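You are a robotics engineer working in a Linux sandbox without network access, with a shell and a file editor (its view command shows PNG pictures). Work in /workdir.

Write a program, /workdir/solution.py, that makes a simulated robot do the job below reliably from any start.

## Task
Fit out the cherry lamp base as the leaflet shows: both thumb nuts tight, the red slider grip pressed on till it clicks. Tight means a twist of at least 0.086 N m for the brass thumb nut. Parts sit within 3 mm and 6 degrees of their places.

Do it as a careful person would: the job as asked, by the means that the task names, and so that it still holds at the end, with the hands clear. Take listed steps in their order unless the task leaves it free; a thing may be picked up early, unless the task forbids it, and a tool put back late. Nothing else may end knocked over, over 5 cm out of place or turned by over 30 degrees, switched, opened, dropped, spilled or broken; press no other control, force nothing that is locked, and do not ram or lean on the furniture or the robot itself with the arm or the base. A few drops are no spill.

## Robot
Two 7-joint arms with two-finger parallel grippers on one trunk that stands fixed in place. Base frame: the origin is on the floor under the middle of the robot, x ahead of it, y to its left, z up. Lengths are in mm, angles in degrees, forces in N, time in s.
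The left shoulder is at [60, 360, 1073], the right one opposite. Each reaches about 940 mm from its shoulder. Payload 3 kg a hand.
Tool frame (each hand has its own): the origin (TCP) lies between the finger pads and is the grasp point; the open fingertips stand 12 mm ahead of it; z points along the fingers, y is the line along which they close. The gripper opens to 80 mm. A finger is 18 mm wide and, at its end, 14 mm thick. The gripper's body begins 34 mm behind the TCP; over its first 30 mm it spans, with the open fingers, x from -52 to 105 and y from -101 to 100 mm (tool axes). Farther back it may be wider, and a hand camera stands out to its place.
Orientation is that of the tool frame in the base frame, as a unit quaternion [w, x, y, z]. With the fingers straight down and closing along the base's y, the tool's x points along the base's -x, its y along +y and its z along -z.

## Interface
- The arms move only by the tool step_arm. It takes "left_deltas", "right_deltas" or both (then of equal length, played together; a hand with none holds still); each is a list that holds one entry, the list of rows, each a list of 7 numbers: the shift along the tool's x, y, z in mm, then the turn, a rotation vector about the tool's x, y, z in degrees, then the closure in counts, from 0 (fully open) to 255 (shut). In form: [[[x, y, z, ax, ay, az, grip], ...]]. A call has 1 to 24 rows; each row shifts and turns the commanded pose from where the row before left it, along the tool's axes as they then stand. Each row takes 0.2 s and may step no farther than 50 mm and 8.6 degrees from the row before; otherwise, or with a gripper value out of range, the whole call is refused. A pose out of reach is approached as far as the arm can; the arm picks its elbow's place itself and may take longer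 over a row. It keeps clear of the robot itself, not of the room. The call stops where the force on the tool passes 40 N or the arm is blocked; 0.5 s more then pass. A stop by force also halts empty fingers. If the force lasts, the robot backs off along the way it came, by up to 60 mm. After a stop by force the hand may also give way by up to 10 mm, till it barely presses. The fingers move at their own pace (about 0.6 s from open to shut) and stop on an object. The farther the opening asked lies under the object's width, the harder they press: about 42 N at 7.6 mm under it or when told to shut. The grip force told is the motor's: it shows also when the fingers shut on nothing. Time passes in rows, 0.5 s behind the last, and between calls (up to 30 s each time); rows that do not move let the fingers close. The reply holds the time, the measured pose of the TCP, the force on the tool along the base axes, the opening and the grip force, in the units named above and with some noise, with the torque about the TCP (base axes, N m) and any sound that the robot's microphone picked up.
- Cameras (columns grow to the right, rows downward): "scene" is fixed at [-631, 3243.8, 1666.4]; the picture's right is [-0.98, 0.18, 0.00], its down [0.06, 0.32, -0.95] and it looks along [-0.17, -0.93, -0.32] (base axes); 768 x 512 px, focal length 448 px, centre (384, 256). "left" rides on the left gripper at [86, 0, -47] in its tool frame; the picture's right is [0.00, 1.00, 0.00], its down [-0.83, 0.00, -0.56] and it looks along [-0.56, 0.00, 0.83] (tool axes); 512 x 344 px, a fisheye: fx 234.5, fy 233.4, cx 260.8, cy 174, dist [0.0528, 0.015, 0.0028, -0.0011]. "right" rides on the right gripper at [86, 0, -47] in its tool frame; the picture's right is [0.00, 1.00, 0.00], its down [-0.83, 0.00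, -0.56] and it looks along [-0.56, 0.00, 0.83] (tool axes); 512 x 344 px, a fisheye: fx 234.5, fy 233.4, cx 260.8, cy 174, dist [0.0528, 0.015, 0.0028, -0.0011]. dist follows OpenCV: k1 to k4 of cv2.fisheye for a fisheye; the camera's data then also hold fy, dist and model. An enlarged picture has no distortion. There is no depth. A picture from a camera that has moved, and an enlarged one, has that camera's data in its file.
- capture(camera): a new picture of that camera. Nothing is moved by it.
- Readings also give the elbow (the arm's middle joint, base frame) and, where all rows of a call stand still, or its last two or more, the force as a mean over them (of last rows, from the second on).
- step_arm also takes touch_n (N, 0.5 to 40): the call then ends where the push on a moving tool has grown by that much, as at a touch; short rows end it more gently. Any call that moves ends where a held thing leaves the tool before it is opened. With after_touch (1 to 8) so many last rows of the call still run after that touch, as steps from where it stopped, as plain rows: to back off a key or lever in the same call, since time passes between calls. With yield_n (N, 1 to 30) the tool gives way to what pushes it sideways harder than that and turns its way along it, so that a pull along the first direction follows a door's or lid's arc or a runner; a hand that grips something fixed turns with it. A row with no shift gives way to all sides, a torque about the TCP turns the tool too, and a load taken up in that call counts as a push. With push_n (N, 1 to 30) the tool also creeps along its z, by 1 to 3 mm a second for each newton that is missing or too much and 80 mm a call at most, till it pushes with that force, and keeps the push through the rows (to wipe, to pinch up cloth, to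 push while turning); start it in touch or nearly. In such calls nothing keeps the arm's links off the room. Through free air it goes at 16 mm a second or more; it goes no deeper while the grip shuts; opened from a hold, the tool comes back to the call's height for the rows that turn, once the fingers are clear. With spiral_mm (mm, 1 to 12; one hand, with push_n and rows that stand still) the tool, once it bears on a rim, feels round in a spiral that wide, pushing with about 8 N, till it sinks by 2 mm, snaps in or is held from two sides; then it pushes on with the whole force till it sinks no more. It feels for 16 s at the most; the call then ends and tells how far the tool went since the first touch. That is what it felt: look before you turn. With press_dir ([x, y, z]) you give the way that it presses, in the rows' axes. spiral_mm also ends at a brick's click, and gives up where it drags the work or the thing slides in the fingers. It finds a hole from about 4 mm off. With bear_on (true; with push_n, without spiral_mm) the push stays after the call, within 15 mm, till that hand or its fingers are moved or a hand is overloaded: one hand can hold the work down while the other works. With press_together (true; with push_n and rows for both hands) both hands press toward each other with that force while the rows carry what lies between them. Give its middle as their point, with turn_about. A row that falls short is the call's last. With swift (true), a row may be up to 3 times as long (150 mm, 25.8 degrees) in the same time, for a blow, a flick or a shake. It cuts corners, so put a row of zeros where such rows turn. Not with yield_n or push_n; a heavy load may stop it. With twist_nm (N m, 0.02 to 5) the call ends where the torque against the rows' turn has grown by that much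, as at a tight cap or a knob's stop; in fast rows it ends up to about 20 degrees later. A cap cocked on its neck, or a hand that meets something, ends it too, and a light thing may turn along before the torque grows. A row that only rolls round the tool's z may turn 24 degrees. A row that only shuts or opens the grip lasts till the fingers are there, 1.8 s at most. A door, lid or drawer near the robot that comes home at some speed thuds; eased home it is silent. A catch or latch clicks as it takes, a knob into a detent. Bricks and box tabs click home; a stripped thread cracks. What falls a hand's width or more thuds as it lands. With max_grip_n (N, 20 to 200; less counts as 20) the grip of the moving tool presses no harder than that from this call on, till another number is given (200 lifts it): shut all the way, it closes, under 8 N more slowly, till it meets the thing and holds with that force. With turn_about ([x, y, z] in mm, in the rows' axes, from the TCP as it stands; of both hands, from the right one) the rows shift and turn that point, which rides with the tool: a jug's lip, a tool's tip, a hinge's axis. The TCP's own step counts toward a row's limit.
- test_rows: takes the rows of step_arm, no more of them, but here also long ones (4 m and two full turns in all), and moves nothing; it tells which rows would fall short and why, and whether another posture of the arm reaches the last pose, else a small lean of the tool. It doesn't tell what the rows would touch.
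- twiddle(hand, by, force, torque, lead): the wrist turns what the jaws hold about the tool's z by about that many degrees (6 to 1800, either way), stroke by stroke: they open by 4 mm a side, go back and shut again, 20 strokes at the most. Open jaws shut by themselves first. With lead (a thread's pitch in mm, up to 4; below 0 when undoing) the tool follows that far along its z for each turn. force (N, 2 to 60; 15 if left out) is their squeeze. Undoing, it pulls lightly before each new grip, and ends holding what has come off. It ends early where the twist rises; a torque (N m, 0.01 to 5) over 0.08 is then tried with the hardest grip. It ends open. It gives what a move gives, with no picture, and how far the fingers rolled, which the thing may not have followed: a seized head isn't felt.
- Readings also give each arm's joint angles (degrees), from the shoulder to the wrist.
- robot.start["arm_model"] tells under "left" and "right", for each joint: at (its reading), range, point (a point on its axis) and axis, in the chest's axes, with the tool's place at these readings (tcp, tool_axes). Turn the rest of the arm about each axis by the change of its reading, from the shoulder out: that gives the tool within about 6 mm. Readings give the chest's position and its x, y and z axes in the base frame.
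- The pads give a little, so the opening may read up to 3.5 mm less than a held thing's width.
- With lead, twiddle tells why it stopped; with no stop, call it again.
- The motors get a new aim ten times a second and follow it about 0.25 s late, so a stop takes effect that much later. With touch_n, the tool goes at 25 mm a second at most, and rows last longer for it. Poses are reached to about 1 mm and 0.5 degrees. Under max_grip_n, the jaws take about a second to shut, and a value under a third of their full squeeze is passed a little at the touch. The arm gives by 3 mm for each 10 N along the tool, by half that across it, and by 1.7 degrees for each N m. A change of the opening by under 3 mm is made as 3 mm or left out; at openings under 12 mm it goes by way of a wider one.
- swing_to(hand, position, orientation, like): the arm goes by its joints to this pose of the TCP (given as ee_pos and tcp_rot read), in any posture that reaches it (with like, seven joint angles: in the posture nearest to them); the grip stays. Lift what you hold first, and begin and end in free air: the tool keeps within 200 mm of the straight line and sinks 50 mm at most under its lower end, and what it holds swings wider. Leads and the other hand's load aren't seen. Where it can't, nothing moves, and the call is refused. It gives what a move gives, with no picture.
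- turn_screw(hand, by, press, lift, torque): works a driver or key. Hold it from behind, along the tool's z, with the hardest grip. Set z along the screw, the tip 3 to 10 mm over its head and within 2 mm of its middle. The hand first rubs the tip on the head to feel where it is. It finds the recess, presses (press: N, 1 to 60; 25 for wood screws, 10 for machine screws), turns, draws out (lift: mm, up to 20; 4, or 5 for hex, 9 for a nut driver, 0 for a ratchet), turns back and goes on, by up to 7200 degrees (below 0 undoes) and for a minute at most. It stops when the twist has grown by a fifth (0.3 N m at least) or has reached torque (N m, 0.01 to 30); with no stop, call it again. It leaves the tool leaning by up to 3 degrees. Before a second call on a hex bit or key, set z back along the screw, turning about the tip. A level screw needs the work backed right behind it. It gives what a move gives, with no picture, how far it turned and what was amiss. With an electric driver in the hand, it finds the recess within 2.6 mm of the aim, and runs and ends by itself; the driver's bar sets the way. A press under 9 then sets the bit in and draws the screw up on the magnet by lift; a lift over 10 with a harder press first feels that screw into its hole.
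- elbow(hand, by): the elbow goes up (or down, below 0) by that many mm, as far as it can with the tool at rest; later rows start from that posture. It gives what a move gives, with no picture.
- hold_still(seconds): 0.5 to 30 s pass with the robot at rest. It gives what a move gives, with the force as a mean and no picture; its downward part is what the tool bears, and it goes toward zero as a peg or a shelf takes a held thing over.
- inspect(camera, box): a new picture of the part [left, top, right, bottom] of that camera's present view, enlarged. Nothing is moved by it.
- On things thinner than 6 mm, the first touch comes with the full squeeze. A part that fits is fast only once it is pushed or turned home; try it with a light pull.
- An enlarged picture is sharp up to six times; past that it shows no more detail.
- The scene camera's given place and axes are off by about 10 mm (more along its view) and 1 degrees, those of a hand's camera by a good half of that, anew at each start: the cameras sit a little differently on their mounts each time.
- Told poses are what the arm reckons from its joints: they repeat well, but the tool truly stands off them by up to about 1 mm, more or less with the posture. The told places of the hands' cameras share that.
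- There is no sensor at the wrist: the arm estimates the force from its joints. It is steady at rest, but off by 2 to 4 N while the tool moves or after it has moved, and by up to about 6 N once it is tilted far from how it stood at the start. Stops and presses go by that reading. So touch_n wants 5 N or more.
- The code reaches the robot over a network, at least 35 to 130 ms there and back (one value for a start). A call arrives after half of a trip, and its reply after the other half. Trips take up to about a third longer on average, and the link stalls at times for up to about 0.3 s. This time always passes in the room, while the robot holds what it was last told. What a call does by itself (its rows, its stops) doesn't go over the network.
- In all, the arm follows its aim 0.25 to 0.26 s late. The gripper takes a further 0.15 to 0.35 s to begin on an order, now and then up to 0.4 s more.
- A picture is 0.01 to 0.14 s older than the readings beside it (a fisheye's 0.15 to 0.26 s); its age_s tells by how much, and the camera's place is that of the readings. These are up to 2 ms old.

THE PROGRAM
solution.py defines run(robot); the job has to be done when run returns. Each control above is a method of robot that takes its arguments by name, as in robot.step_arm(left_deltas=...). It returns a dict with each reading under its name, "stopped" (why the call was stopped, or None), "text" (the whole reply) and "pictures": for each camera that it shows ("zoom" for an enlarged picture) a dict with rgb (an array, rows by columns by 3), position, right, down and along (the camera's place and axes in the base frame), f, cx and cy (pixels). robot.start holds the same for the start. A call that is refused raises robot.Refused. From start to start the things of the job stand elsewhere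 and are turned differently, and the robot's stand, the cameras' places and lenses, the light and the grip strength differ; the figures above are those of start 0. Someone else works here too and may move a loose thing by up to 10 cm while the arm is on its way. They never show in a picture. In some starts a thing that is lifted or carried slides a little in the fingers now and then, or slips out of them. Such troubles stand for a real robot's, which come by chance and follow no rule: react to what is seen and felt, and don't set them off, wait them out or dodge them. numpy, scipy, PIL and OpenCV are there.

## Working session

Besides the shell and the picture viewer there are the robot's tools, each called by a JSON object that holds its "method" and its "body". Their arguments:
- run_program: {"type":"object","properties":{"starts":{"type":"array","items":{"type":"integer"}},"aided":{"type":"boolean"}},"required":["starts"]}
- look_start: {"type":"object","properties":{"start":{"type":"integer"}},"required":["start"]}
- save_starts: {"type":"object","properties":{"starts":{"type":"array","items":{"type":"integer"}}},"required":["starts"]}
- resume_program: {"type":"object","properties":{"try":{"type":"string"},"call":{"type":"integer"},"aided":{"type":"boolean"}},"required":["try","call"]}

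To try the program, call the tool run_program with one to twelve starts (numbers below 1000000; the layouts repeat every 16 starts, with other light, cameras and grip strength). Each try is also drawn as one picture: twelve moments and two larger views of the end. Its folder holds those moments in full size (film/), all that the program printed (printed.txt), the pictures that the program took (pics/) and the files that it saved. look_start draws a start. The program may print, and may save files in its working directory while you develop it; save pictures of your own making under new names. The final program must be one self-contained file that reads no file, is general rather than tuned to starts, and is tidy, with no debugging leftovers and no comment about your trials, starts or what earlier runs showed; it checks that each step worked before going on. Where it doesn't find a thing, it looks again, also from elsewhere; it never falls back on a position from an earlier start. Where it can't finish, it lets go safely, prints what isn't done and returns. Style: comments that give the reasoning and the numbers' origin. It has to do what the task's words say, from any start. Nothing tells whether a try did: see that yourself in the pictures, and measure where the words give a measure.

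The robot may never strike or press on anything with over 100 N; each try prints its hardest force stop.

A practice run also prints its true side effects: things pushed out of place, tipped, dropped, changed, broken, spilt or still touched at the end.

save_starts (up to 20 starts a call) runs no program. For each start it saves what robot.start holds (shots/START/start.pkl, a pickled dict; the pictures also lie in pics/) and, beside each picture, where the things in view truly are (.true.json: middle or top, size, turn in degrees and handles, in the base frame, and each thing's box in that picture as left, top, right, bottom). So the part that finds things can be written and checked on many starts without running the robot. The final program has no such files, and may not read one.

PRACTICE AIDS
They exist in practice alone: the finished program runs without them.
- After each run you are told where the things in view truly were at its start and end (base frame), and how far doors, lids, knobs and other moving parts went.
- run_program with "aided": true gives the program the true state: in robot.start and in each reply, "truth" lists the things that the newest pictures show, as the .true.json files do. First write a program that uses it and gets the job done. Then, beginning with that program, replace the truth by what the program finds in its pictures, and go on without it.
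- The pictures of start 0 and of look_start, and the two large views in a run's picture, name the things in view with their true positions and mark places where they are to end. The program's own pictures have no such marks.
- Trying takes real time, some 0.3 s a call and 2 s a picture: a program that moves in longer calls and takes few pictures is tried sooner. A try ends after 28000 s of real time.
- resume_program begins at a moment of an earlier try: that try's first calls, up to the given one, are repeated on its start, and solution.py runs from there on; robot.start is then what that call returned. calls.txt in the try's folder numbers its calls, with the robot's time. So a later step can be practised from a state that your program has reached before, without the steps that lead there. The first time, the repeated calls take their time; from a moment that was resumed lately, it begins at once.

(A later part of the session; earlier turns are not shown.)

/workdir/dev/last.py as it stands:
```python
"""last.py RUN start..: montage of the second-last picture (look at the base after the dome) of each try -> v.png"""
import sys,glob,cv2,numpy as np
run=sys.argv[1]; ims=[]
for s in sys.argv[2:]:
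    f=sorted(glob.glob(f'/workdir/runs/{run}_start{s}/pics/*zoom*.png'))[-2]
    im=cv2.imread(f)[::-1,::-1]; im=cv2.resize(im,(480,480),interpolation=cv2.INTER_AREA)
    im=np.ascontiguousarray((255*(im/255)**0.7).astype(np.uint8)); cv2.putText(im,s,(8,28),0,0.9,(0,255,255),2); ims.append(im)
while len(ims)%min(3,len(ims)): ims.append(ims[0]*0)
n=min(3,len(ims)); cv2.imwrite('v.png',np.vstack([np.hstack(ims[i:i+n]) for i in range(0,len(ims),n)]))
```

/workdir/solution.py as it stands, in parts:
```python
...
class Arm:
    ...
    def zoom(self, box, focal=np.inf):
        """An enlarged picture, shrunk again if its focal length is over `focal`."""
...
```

{"method": "run_program", "body": {"starts": [148,149,150,151,152,153,154,155,156,157,158,159]}}

```text
start 148: the program ran to its end; ended at 902 s after 483 calls; force stops 0; side effects: none; picture: runs/055_start148/film.png
truly, at the start (base frame, mm): cherry lamp base middle [771.0, -186.0, 785.0], turned -103.0 degrees; pocket liner middle [824.0, 137.0, 753.0], turned -16.0 degrees; dimmer module middle [719.0, 9.0, 760.0], turned -6.0 degrees; dimmer insert middle [607.0, -73.0, 745.0], turned -116.0 degrees; stepped switch plate middle [792.0, -412.0, 756.0], turned 0.0 degrees; pierced dome middle [670.0, -417.0, 758.0], turned -154.0 degrees; brass thumb nut middle [575.0, -203.0, 745.0], turned 10.0 degrees; brass thumb nut middle [876.0, -422.0, 745.0], turned 148.0 degrees; slider grip middle [611.0, 12.0, 746.0], turned 75.0 degrees; dusting brush middle [662.0, 160.0, 775.0], turned -90.0 degrees; filler wax stick middle [652.0, 220.0, 771.0], turned -90.0 degrees; small buffing block middle [587.0, 200.0, 758.0], turned -84.0 degrees; sealed polish flask middle [712.0, 215.0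, 776.0], turned -90.0 degrees; sealed wax pot middle [787.0, 210.0, 757.0], turned -90.0 degrees; care caddy middle [711.0, 375.0, 755.0], turned -90.0 degrees
truly, at the end (base frame, mm): cherry lamp base middle [768.0, -186.0, 785.0], turned -104.0 degrees; pocket liner middle [743.0, -180.0, 769.0], turned 77.0 degrees; dimmer module middle [743.0, -180.0, 783.0], turned 77.0 degrees; dimmer insert middle [743.0, -180.0, 791.0], turned -104.0 degrees; stepped switch plate middle [743.0, -180.0, 790.0], turned 77.0 degrees; pierced dome middle [817.0, -197.0, 804.0], turned -152.0 degrees; brass thumb nut middle [754.0, -135.0, 799.0], turned 63.0 degrees; brass thumb nut middle [732.0, -225.0, 799.0], turned -163.0 degrees; slider grip middle [743.0, -180.0, 804.0], turned 76.0 degrees
The lamp base is fitted out.

start 149: the program ran to its end; ended at 954 s after 504 calls; force stops 0; side effects: none; picture: runs/055_start149/film.png
truly, at the start (base frame, mm): cherry lamp base middle [841.0, -190.0, 785.0], turned -92.0 degrees; pocket liner middle [794.0, 37.0, 753.0], turned 43.0 degrees; dimmer module middle [672.0, -20.0, 760.0], turned -29.0 degrees; dimmer insert middle [683.0, -118.0, 745.0], turned -134.0 degrees; stepped switch plate middle [842.0, -412.0, 756.0], turned 0.0 degrees; pierced dome middle [695.0, -432.0, 758.0], turned 160.0 degrees; brass thumb nut middle [635.0, -190.0, 745.0], turned 18.0 degrees; brass thumb nut middle [658.0, -312.0, 745.0], turned -138.0 degrees; slider grip middle [722.0, -206.0, 746.0], turned -102.0 degrees; small buffing block middle [637.0, 200.0, 758.0], turned -84.0 degrees; dusting brush middle [712.0, 160.0, 775.0], turned -90.0 degrees; filler wax stick middle [702.0, 220.0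, 771.0], turned -90.0 degrees; sealed polish flask middle [762.0, 215.0, 776.0], turned -90.0 degrees
truly, at the end (base frame, mm): cherry lamp base middle [838.0, -191.0, 785.0], turned -92.0 degrees; pocket liner middle [812.0, -189.0, 769.0], turned 88.0 degrees; dimmer module middle [812.0, -191.0, 783.0], turned 88.0 degrees; dimmer insert middle [813.0, -191.0, 791.0], turned -92.0 degrees; stepped switch plate middle [812.0, -191.0, 790.0], turned 88.0 degrees; pierced dome middle [888.0, -193.0, 804.0], turned 146.0 degrees; brass thumb nut middle [814.0, -144.0, 799.0], turned 30.0 degrees; brass thumb nut middle [810.0, -236.0, 799.0], turned -108.0 degrees; slider grip middle [812.0, -191.0, 804.0], turned -92.0 degrees
Setback: the right arm has no clear way to [ 886. -191.  874.].
The lamp base is fitted out.

start 150: the program ran to its end; ended at 866 s after 450 calls; force stops 0; side effects: none; picture: runs/055_start150/film.png
truly, at the start (base frame, mm): cherry lamp base middle [735.0, -233.0, 785.0], turned -95.0 degrees; pocket liner middle [858.0, -22.0, 753.0], turned -151.0 degrees; dimmer module middle [782.0, 59.0, 760.0], turned -172.0 degrees; dimmer insert middle [622.0, -33.0, 745.0], turned 10.0 degrees; stepped switch plate middle [792.0, -462.0, 756.0], turned 0.0 degrees; pierced dome middle [596.0, -170.0, 758.0], turned -156.0 degrees; brass thumb nut middle [587.0, -387.0, 745.0], turned -111.0 degrees; brass thumb nut middle [612.0, -428.0, 745.0], turned -47.0 degrees; slider grip middle [703.0, -25.0, 746.0], turned 55.0 degrees; small buffing block middle [587.0, 150.0, 758.0], turned -84.0 degrees; dusting brush middle [662.0, 110.0, 775.0], turned -90.0 degrees; filler wax stick middle [652.0, 170.0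, 771.0], turned -90.0 degrees; sealed polish flask middle [712.0, 165.0, 776.0], turned -90.0 degrees; sealed wax pot middle [787.0, 160.0, 757.0], turned -90.0 degrees; care caddy middle [711.0, 325.0, 755.0], turned -90.0 degrees
truly, at the end (base frame, mm): cherry lamp base middle [734.0, -234.0, 785.0], turned -95.0 degrees; pocket liner middle [708.0, -232.0, 769.0], turned -96.0 degrees; dimmer module middle [708.0, -232.0, 783.0], turned -95.0 degrees; dimmer insert middle [708.0, -231.0, 791.0], turned 85.0 degrees; stepped switch plate middle [708.0, -231.0, 790.0], turned 85.0 degrees; pierced dome middle [784.0, -237.0, 804.0], turned -161.0 degrees; brass thumb nut middle [712.0, -186.0, 799.0], turned -72.0 degrees; brass thumb nut middle [704.0, -277.0, 799.0], turned -13.0 degrees; slider grip middle [708.0, -232.0, 804.0], turned 85.0 degrees
The lamp base is fitted out.

start 151: the program ran to its end; ended at 952 s after 504 calls; force stops 0; side effects: none; picture: runs/055_start151/film.png
truly, at the start (base frame, mm): cherry lamp base middle [746.0, -162.0, 785.0], turned -92.0 degrees; pocket liner middle [584.0, -29.0, 753.0], turned -168.0 degrees; dimmer module middle [810.0, 84.0, 760.0], turned -97.0 degrees; dimmer insert middle [659.0, -461.0, 745.0], turned 41.0 degrees; stepped switch plate middle [792.0, -409.0, 756.0], turned 6.0 degrees; pierced dome middle [589.0, -234.0, 758.0], turned -33.0 degrees; brass thumb nut middle [751.0, 6.0, 745.0], turned 87.0 degrees; brass thumb nut middle [675.0, -399.0, 745.0], turned -67.0 degrees; slider grip middle [566.0, -91.0, 746.0], turned -141.0 degrees; small buffing block middle [587.0, 200.0, 758.0], turned -84.0 degrees; dusting brush middle [662.0, 160.0,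 775.0], turned -90.0 degrees; filler wax stick middle [652.0, 220.0, 771.0], turned -90.0 degrees; sealed polish flask middle [712.0, 215.0, 776.0], turned -90.0 degrees; sealed wax pot middle [787.0, 210.0, 757.0], turned -90.0 degrees
truly, at the end (base frame, mm): cherry lamp base middle [744.0, -163.0, 785.0], turned -92.0 degrees; pocket liner middle [719.0, -163.0, 769.0], turned -92.0 degrees; dimmer module middle [719.0, -163.0, 783.0], turned -92.0 degrees; dimmer insert middle [720.0, -163.0, 791.0], turned -92.0 degrees; stepped switch plate middle [719.0, -162.0, 790.0], turned 88.0 degrees; pierced dome middle [795.0, -165.0, 804.0], turned -35.0 degrees; brass thumb nut middle [720.0, -116.0, 799.0], turned -160.0 degrees; brass thumb nut middle [717.0, -208.0, 799.0], turned -31.0 degrees; slider grip middle [719.0, -163.0, 804.0], turned -93.0 degrees
Setback: the fingers closed to 0.0 mm on the dimmer insert, not to 66.8.
The lamp base is fitted out.

start 152: the program ran to its end; ended at 895 s after 455 calls; force stops 0; side effects: none; picture: runs/055_start152/film.png
truly, at the start (base frame, mm): cherry lamp base middle [803.0, -196.0, 785.0], turned -91.0 degrees; pocket liner middle [824.0, 60.0, 753.0], turned -65.0 degrees; dimmer module middle [716.0, 73.0, 760.0], turned -17.0 degrees; dimmer insert middle [603.0, 54.0, 745.0], turned -3.0 degrees; stepped switch plate middle [792.0, -412.0, 756.0], turned 0.0 degrees; pierced dome middle [589.0, -227.0, 758.0], turned -58.0 degrees; brass thumb nut middle [597.0, -287.0, 745.0], turned 169.0 degrees; brass thumb nut middle [636.0, -66.0, 745.0], turned -149.0 degrees; slider grip middle [675.0, -132.0, 746.0], turned 52.0 degrees; dusting brush middle [662.0,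 160.0, 775.0], turned -90.0 degrees; small buffing block middle [587.0, 200.0, 758.0], turned -84.0 degrees; filler wax stick middle [652.0, 220.0, 771.0], turned -90.0 degrees; sealed polish flask middle [712.0, 215.0, 776.0], turned -90.0 degrees; sealed wax pot middle [787.0, 210.0, 757.0], turned -90.0 degrees
truly, at the end (base frame, mm): cherry lamp base middle [802.0, -197.0, 785.0], turned -91.0 degrees; pocket liner middle [776.0, -197.0, 769.0], turned 89.0 degrees; dimmer module middle [776.0, -197.0, 783.0], turned 89.0 degrees; dimmer insert middle [776.0, -197.0, 791.0], turned 89.0 degrees; stepped switch plate middle [776.0, -197.0, 790.0], turned 89.0 degrees; pierced dome middle [851.0, -198.0, 804.0], turned -59.0 degrees; brass thumb nut middle [777.0, -150.0, 799.0], turned -99.0 degrees; brass thumb nut middle [775.0, -242.0, 799.0], turned -93.0 degrees; slider grip middle [776.0, -197.0, 804.0], turned 89.0 degrees
The lamp base is fitted out.

start 153: the program ran to its end; ended at 1021 s after 564 calls; force stops 1, the hardest at 40 N; side effects: none; picture: runs/055_start153/film.png
truly, at the start (base frame, mm): cherry lamp base middle [763.0, -190.0, 785.0], turned -89.0 degrees; pocket liner middle [858.0, 10.0, 753.0], turned 128.0 degrees; dimmer module middle [663.0, 14.0, 760.0], turned -28.0 degrees; dimmer insert middle [593.0, -112.0, 745.0], turned 132.0 degrees; stepped switch plate middle [790.0, -412.0, 756.0], turned -1.0 degrees; pierced dome middle [644.0, -379.0, 758.0], turned -75.0 degrees; brass thumb nut middle [595.0, -262.0, 745.0], turned 98.0 degrees; slider grip middle [788.0, 44.0, 746.0], turned -162.0 degrees; small buffing block middle [587.0, 200.0, 758.0], turned -84.0 degrees;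 dusting brush middle [662.0, 160.0, 775.0], turned -90.0 degrees; filler wax stick middle [652.0, 220.0, 771.0], turned -90.0 degrees
truly, at the end (base frame, mm): cherry lamp base middle [761.0, -190.0, 785.0], turned -89.0 degrees; pocket liner middle [735.0, -190.0, 769.0], turned 91.0 degrees; dimmer module middle [735.0, -190.0, 783.0], turned -89.0 degrees; dimmer insert middle [734.0, -190.0, 791.0], turned 91.0 degrees; stepped switch plate middle [734.0, -190.0, 790.0], turned -89.0 degrees; pierced dome middle [811.0, -189.0, 804.0], turned -74.0 degrees; brass thumb nut middle [735.0, -237.0, 799.0], turned -62.0 degrees; brass thumb nut middle [734.0, -145.0, 799.0], turned -174.0 degrees; slider grip middle [735.0, -190.0, 804.0], turned -89.0 degrees
The lamp base is fitted out.

start 154: the program ran to its end; ended at 943 s after 497 calls; force stops 0; side effects: none; picture: runs/055_start154/film.png
truly, at the start (base frame, mm): cherry lamp base middle [803.0, -171.0, 785.0], turned -94.0 degrees; pocket liner middle [870.0, 132.0, 753.0], turned -44.0 degrees; dimmer module middle [747.0, 68.0, 760.0], turned 59.0 degrees; dimmer insert middle [635.0, -120.0, 745.0], turned -101.0 degrees; stepped switch plate middle [842.0, -412.0, 756.0], turned 0.0 degrees; pierced dome middle [579.0, -228.0, 758.0], turned 96.0 degrees; brass thumb nut middle [636.0, -48.0, 745.0], turned 174.0 degrees; brass thumb nut middle [738.0, -370.0, 745.0], turned 144.0 degrees; slider grip middle [635.0, -303.0, 746.0], turned 128.0 degrees; small buffing block middle [637.0, 200.0, 758.0], turned -84.0 degrees; dusting brush middle [712.0, 160.0, 775.0], turned -90.0 degrees; filler wax stick middle [702.0, 220.0, 771.0], turned -90.0 degrees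; sealed polish flask middle [762.0, 215.0, 776.0], turned -90.0 degrees
truly, at the end (base frame, mm): cherry lamp base middle [800.0, -171.0, 785.0], turned -94.0 degrees; pocket liner middle [775.0, -170.0, 769.0], turned -94.0 degrees; dimmer module middle [774.0, -169.0, 783.0], turned 86.0 degrees; dimmer insert middle [775.0, -169.0, 791.0], turned -94.0 degrees; stepped switch plate middle [775.0, -169.0, 790.0], turned 86.0 degrees; pierced dome middle [850.0, -175.0, 804.0], turned 93.0 degrees; brass thumb nut middle [778.0, -124.0, 799.0], turned -149.0 degrees; brass thumb nut middle [771.0, -215.0, 799.0], turned 139.0 degrees; slider grip middle [774.0, -169.0, 804.0], turned 86.0 degrees
Setback: the fingers closed to 0.0 mm on the pocket liner, not to 42.6.
The lamp base is fitted out.

start 155: the program ran to its end; ended at 929 s after 509 calls; force stops 0; side effects: none; picture: runs/055_start155/film.png
truly, at the start (base frame, mm): cherry lamp base middle [772.0, -190.0, 785.0], turned -90.0 degrees; pocket liner middle [761.0, 131.0, 753.0], turned 176.0 degrees; dimmer module middle [771.0, 15.0, 760.0], turned -143.0 degrees; dimmer insert middle [880.0, 117.0, 745.0], turned -66.0 degrees; stepped switch plate middle [792.0, -412.0, 756.0], turned 0.0 degrees; pierced dome middle [613.0, -343.0, 758.0], turned -161.0 degrees; brass thumb nut middle [602.0, -178.0, 745.0], turned 70.0 degrees; slider grip middle [636.0, -253.0, 746.0], turned -78.0 degrees
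truly, at the end (base frame, mm): cherry lamp base middle [769.0, -190.0, 785.0], turned -90.0 degrees; pocket liner middle [743.0, -190.0, 769.0], turned 90.0 degrees; dimmer module middle [743.0, -190.0, 783.0], turned -90.0 degrees; dimmer insert middle [743.0, -190.0, 791.0], turned 90.0 degrees; stepped switch plate middle [743.0, -190.0, 790.0], turned -90.0 degrees; pierced dome middle [819.0, -190.0, 804.0], turned -161.0 degrees; brass thumb nut middle [743.0, -144.0, 799.0], turned 119.0 degrees; brass thumb nut middle [743.0, -236.0, 799.0], turned 90.0 degrees; slider grip middle [743.0, -190.0, 804.0], turned -90.0 degrees
The lamp base is fitted out.

start 156: the program ran to its end; ended at 952 s after 533 calls; force stops 0; side effects: none; picture: runs/055_start156/film.png
truly, at the start (base frame, mm): cherry lamp base middle [750.0, -203.0, 785.0], turned -84.0 degrees; pocket liner middle [714.0, 90.0, 753.0], turned 65.0 degrees; dimmer module middle [591.0, 68.0, 760.0], turned 79.0 degrees; dimmer insert middle [879.0, 103.0, 745.0], turned 126.0 degrees; stepped switch plate middle [791.0, -415.0, 756.0], turned -4.0 degrees; pierced dome middle [585.0, -275.0, 758.0], turned 42.0 degrees; brass thumb nut middle [589.0, -19.0, 745.0], turned 100.0 degrees; brass thumb nut middle [754.0, -484.0, 745.0], turned -73.0 degrees; slider grip middle [850.0, -32.0, 746.0], turned 84.0 degrees; small buffing block middle [587.0, 200.0, 758.0], turned -84.0 degrees; dusting brush middle [662.0, 160.0, 775.0], turned -90.0 degrees; filler wax stick middle [652.0, 220.0, 771.0], turned -90.0 degrees; sealed polish flask middle [712.0, 215.0, 776.0], turned -90.0 degrees
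truly, at the end (base frame, mm): cherry lamp base middle [750.0, -203.0, 785.0], turned -84.0 degrees; pocket liner middle [724.0, -206.0, 769.0], turned -84.0 degrees; dimmer module middle [723.0, -206.0, 783.0], turned -84.0 degrees; dimmer insert middle [724.0, -206.0, 791.0], turned 96.0 degrees; stepped switch plate middle [724.0, -206.0, 790.0], turned -84.0 degrees; pierced dome middle [800.0, -198.0, 804.0], turned 48.0 degrees; brass thumb nut middle [719.0, -161.0, 799.0], turned 155.0 degrees; brass thumb nut middle [729.0, -252.0, 799.0], turned 66.0 degrees; slider grip middle [723.0, -206.0, 804.0], turned -84.0 degrees
The lamp base is fitted out.

start 157: the program ran to its end; ended at 936 s after 483 calls; force stops 0; side effects: none; picture: runs/055_start157/film.png
truly, at the start (base frame, mm): cherry lamp base middle [757.0, 320.0, 785.0], turned -43.0 degrees; pocket liner middle [506.0, 294.0, 753.0], turned -18.0 degrees; dimmer module middle [554.0, 472.0, 760.0], turned -85.0 degrees; dimmer insert middle [427.0, 398.0, 745.0], turned -119.0 degrees; stepped switch plate middle [922.0, 198.0, 756.0], turned 45.0 degrees; pierced dome middle [838.0, 48.0, 758.0], turned -150.0 degrees; brass thumb nut middle [733.0, 163.0, 745.0], turned -168.0 degrees; brass thumb nut middle [768.0, 114.0, 745.0], turned 43.0 degrees; slider grip middle [661.0, 119.0, 746.0], turned -11.0 degrees; dusting brush middle [426.0, 511.0, 775.0], turned -45.0 degrees; small buffing block middle [344.0, 486.0, 758.0], turned -39.0 degrees; filler wax stick middle [376.0, 546.0, 771.0], turned -45.0 degrees; sealed polish flask middle [422.0, 585.0, 776.0], turned -45.0 degrees; sealed wax pot middle [479.0, 634.0, 757.0], turned -45.0 degrees
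truly, at the end (base frame, mm): cherry lamp base middle [756.0, 319.0, 785.0], turned -43.0 degrees; pocket liner middle [738.0, 301.0, 769.0], turned -43.0 degrees; dimmer module middle [737.0, 301.0, 783.0], turned 136.0 degrees; dimmer insert middle [738.0, 301.0, 791.0], turned 137.0 degrees; stepped switch plate middle [738.0, 301.0, 790.0], turned 137.0 degrees; pierced dome middle [790.0, 356.0, 804.0], turned -88.0 degrees; brass thumb nut middle [772.0, 269.0, 799.0], turned -134.0 degrees; brass thumb nut middle [705.0, 332.0, 799.0], turned 46.0 degrees; slider grip middle [737.0, 301.0, 804.0], turned -44.0 degrees; dusting brush middle [426.0, 511.0, 775.0], turned -45.0 degrees; filler wax stick middle [376.0, 546.0, 771.0], turned -45.0 degrees; sealed polish flask middle [422.0, 585.0, 776.0], turned -45.0 degrees; small buffing block middle [344.0, 486.0, 758.0], turned -39.0 degrees; sealed wax pot middle [479.0, 634.0, 757.0], turned -45.0 degrees; care caddy middle [308.0, 697.0, 755.0], turned -45.0 degrees
Setback: the left hand was stopped on its way up: stopped in row 3 (left hand): the held thing left the tool; the commanded pose is now the measured one.
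The lamp base is fitted out.

start 158: the program ran to its end; ended at 1068 s after 651 calls; force stops 0; side effects: none; picture: runs/055_start158/film.png
truly, at the start (base frame, mm): cherry lamp base middle [751.0, -192.0, 785.0], turned -85.0 degrees; pocket liner middle [821.0, 13.0, 753.0], turned 2.0 degrees; dimmer module middle [721.0, 67.0, 760.0], turned -75.0 degrees; dimmer insert middle [574.0, -1.0, 745.0], turned -84.0 degrees; stepped switch plate middle [792.0, -415.0, 756.0], turned 6.0 degrees; pierced dome middle [575.0, -211.0, 758.0], turned -176.0 degrees; brass thumb nut middle [765.0, -371.0, 745.0], turned 84.0 degrees; brass thumb nut middle [649.0, -507.0, 745.0], turned -170.0 degrees; slider grip middle [665.0, -413.0, 746.0], turned 104.0 degrees; small buffing block middle [587.0, 200.0, 758.0], turned -84.0 degrees; dusting brush middle [662.0, 160.0, 775.0], turned -90.0 degrees; filler wax stick middle [652.0, 220.0, 771.0], turned -90.0 degrees; sealed polish flask middle [712.0, 215.0, 776.0], turned -90.0 degrees; sealed wax pot middle [787.0, 210.0, 757.0], turned -90.0 degrees
truly, at the end (base frame, mm): cherry lamp base middle [749.0, -193.0, 785.0], turned -85.0 degrees; dimmer module middle [723.0, -195.0, 783.0], turned -85.0 degrees; dimmer insert middle [723.0, -194.0, 791.0], turned -85.0 degrees; stepped switch plate middle [723.0, -195.0, 790.0], turned -85.0 degrees; pierced dome middle [799.0, -188.0, 804.0], turned -171.0 degrees; brass thumb nut middle [727.0, -241.0, 799.0], turned -126.0 degrees; brass thumb nut middle [719.0, -149.0, 799.0], turned 20.0 degrees; slider grip middle [723.0, -195.0, 804.0], turned 95.0 degrees
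The lamp base is fitted out.

start 159: the program ran to its end; ended at 930 s after 525 calls; force stops 0; side effects: none; picture: runs/055_start159/film.png
truly, at the start (base frame, mm): cherry lamp base middle [772.0, -163.0, 785.0], turned -90.0 degrees; pocket liner middle [719.0, 83.0, 753.0], turned -172.0 degrees; dimmer module middle [603.0, 86.0, 760.0], turned -168.0 degrees; dimmer insert middle [586.0, -177.0, 745.0], turned 46.0 degrees; stepped switch plate middle [792.0, -412.0, 756.0], turned 0.0 degrees; pierced dome middle [607.0, -321.0, 758.0], turned 137.0 degrees; slider grip middle [658.0, -122.0, 746.0], turned -74.0 degrees; dusting brush middle [662.0, 160.0, 775.0], turned -90.0 degrees; small buffing block middle [587.0, 200.0, 758.0], turned -84.0 degrees; filler wax stick middle [652.0, 220.0, 771.0], turned -90.0 degrees; sealed polish flask middle [712.0, 215.0, 776.0], turned -90.0 degrees; sealed wax pot middle [787.0, 210.0, 757.0], turned -90.0 degrees
truly, at the end (base frame, mm): cherry lamp base middle [771.0, -162.0, 785.0], turned -90.0 degrees; pocket liner middle [746.0, -162.0, 769.0], turned 90.0 degrees; dimmer module middle [744.0, -162.0, 783.0], turned 90.0 degrees; dimmer insert middle [745.0, -162.0, 791.0], turned -90.0 degrees; stepped switch plate middle [746.0, -162.0, 790.0], turned -90.0 degrees; pierced dome middle [822.0, -162.0, 804.0], turned 137.0 degrees; brass thumb nut middle [745.0, -116.0, 799.0], turned -95.0 degrees; brass thumb nut middle [745.0, -208.0, 799.0], turned 83.0 degrees; slider grip middle [744.0, -162.0, 804.0], turned -90.0 degrees
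The lamp base is fitted out.
```

```bash
cd /workdir/dev; md5sum ../solution.py final_v2.py ../runs/055_start159/solution.py; python last.py 055 $(seq 148 159); cp v.png v1.png; for s in $(seq 148 159); do echo -n "$s:$(grep -c twiddle ../runs/055_start$s/calls.txt) "; done; echo; grep -v -E "^[0-9]+ [0-9.]+ s [a-z_]+$" ../runs/055_start153/calls.txt | head; cat ../runs/055_start153/printed.txt; python - <<'EOF'
import glob,cv2,numpy as np
fs=sorted(glob.glob('/workdir/runs/055_start158/pics/*zoom.png'))[20:44]
ims=[]
for f in fs:
    im=cv2.imread(f)[::-1,::-1]; im=cv2.resize(im,(200,200),interpolation=cv2.INTER_AREA)
    im=np.ascontiguousarray((255*(im/255)**0.7).astype(np.uint8)); cv2.putText(im,f.split('/')[-1][:3],(4,18),0,0.6,(0,255,255),2); ims.append(im)
cv2.imwrite('v2.png',np.vstack([np.hstack(ims[i:i+8]) for i in range(0,24,8)]))
im=cv2.imread('v1.png'); cv2.imwrite('v1.png',cv2.resize(im,None,fx=.65,fy=.65,interpolation=cv2.INTER_AREA))
EOF
```

```text
24904b2d1616be565552e80de1be96a8  ../solution.py
24904b2d1616be565552e80de1be96a8  final_v2.py
24904b2d1616be565552e80de1be96a8  ../runs/055_start159/solution.py
148:12 149:12 150:12 151:12 152:12 153:12 154:12 155:12 156:12 157:12 158:12 159:12 
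The lamp base is fitted out.
```

View /workdir/dev/v1.png

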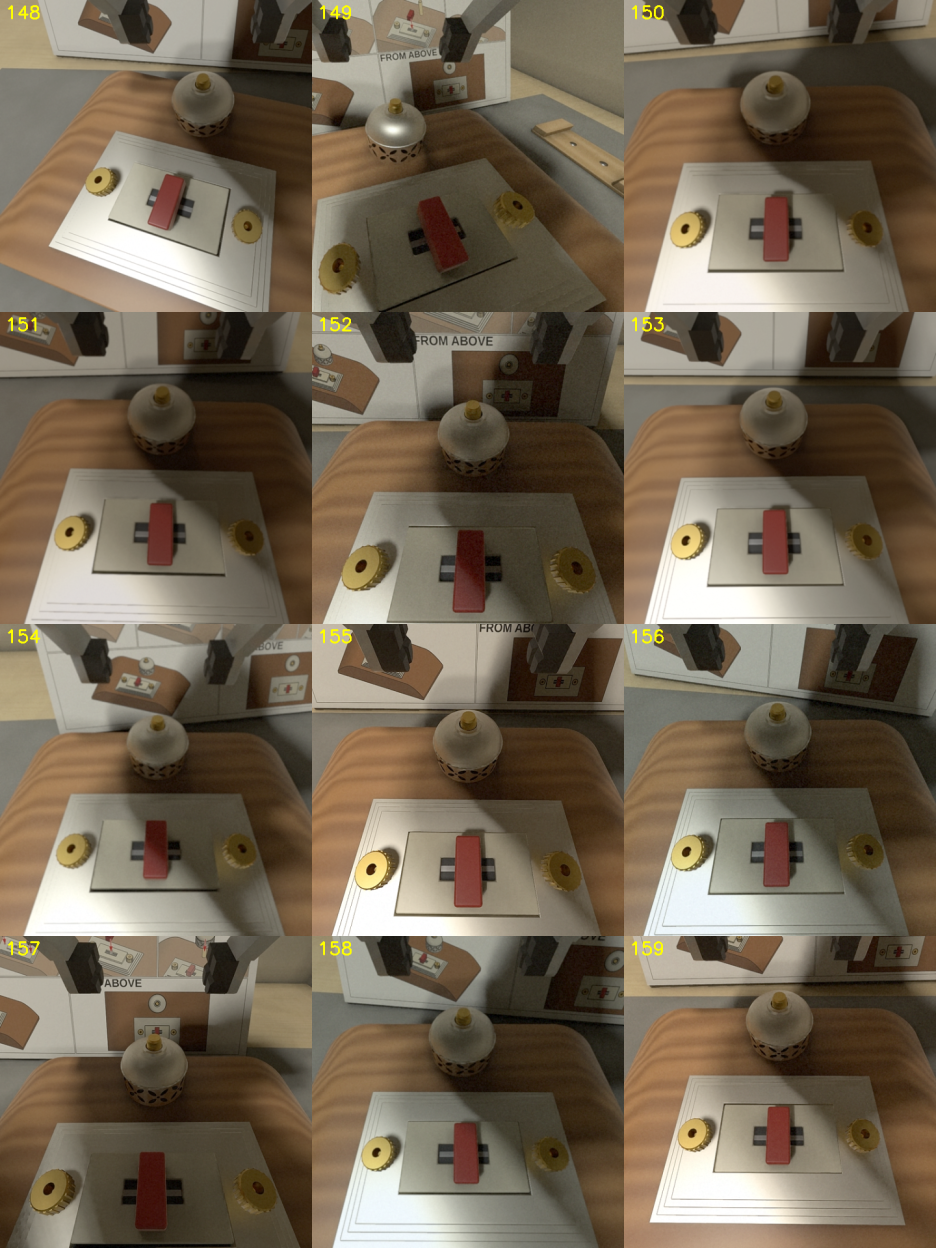

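View /workdir/dev/v2.png

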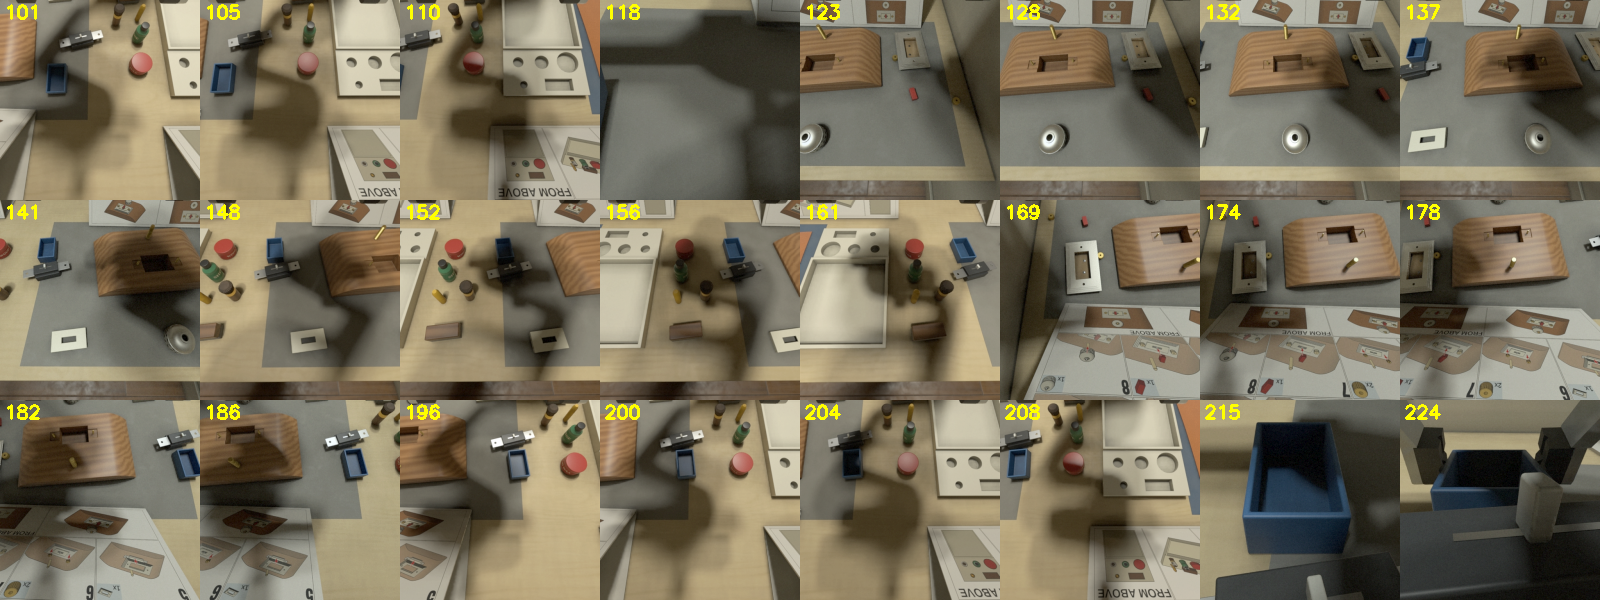

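```bash
cd /workdir/dev && python - <<'EOF'
import glob,cv2,numpy as np
fs=sorted(glob.glob('/workdir/runs/055_start158/pics/*zoom.png'))[44:52]+sorted(glob.glob('/workdir/runs/055_start153/pics/*zoom.png'))[-32:]
ims=[]
for f in fs:
    im=cv2.imread(f)[::-1,::-1]; im=cv2.resize(im,(180,180),interpolation=cv2.INTER_AREA)
    im=np.ascontiguousarray((255*(im/255)**0.7).astype(np.uint8)); cv2.putText(im,f.split('/')[-3][-3:]+':'+f.split('/')[-1][:3],(4,18),0,0.55,(0,255,255),2); ims.append(im)
cv2.imwrite('v2.png',np.vstack([np.hstack(ims[i:i+8]) for i in range(0,40,8)]))
from itertools import groupby
L=[l.split() for l in open('/workdir/runs/055_start153/calls.txt')]
print(' '.join(f"{g[0][0]}:{k[:4]}x{len(g)}" for k,g in ((k,list(g)) for k,g in groupby(L[430:],key=lambda l:l[3]))))
EOF
```

```text
431:stepx4 435:twidx1 436:stepx6 442:holdx1 443:inspx2 445:swinx1 446:stepx1 447:swinx1 448:holdx1 449:inspx1 450:stepx7 457:holdx1 458:inspx1 459:stepx2 461:swinx3 464:holdx1 465:inspx1 466:stepx11 477:swinx2 479:stepx1 480:swinx1 481:holdx1 482:inspx1 483:stepx6 489:holdx1 490:inspx1 491:stepx2 493:swinx1 494:holdx1 495:inspx3 498:stepx8 506:holdx1 507:inspx1 508:stepx16 524:holdx1 525:inspx2 527:stepx1 528:swinx1 529:holdx1 530:inspx1 531:stepx6 537:holdx1 538:inspx1 539:stepx2 541:swinx1 542:holdx1 543:inspx2 545:stepx16 561:holdx1 562:inspx2 564:swinx1
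```

View /workdir/dev/v2.png

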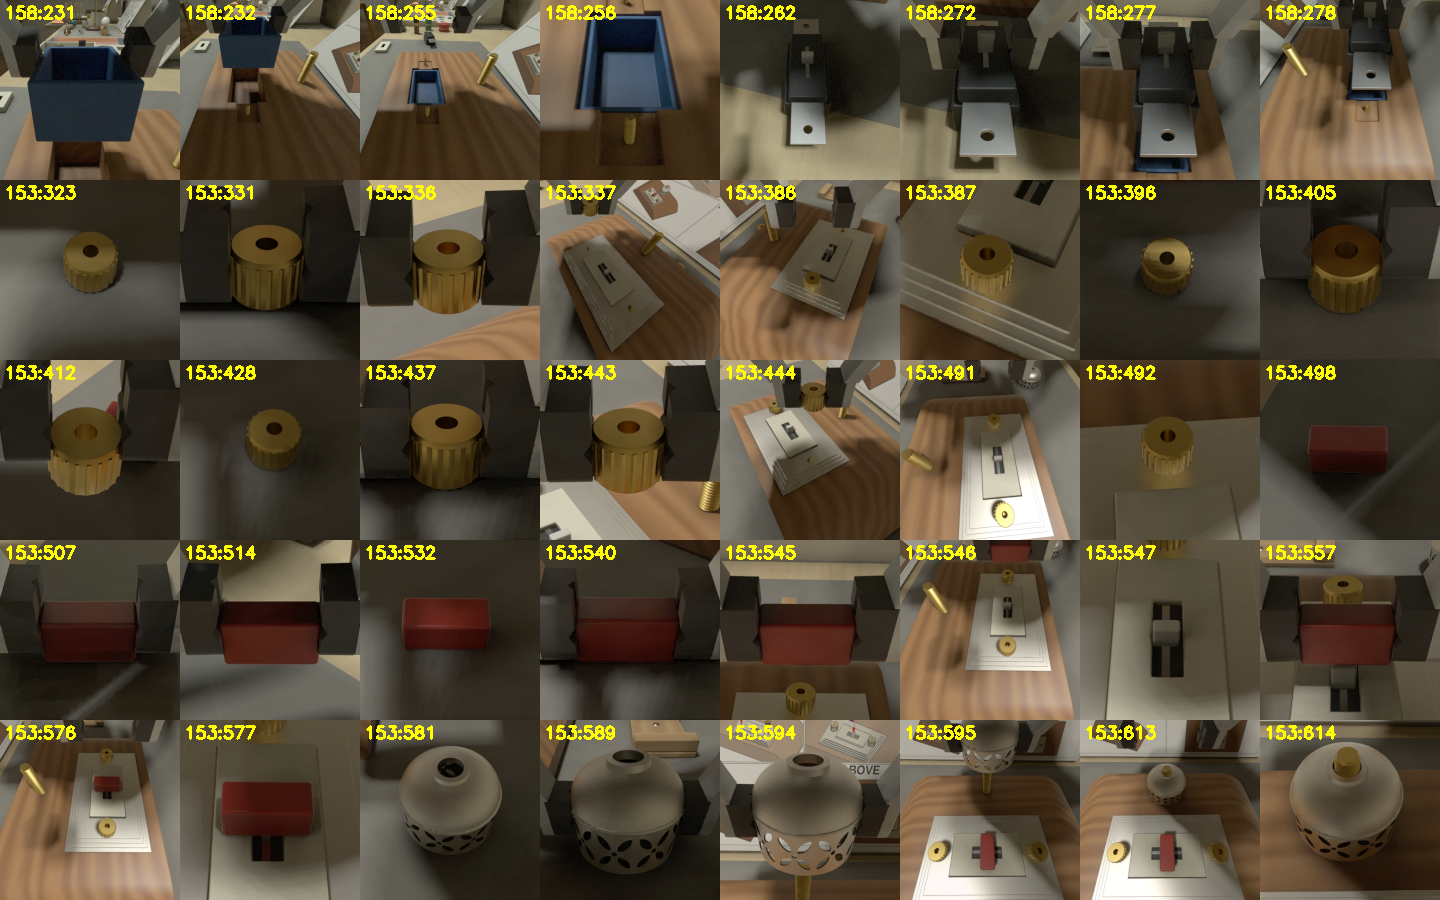

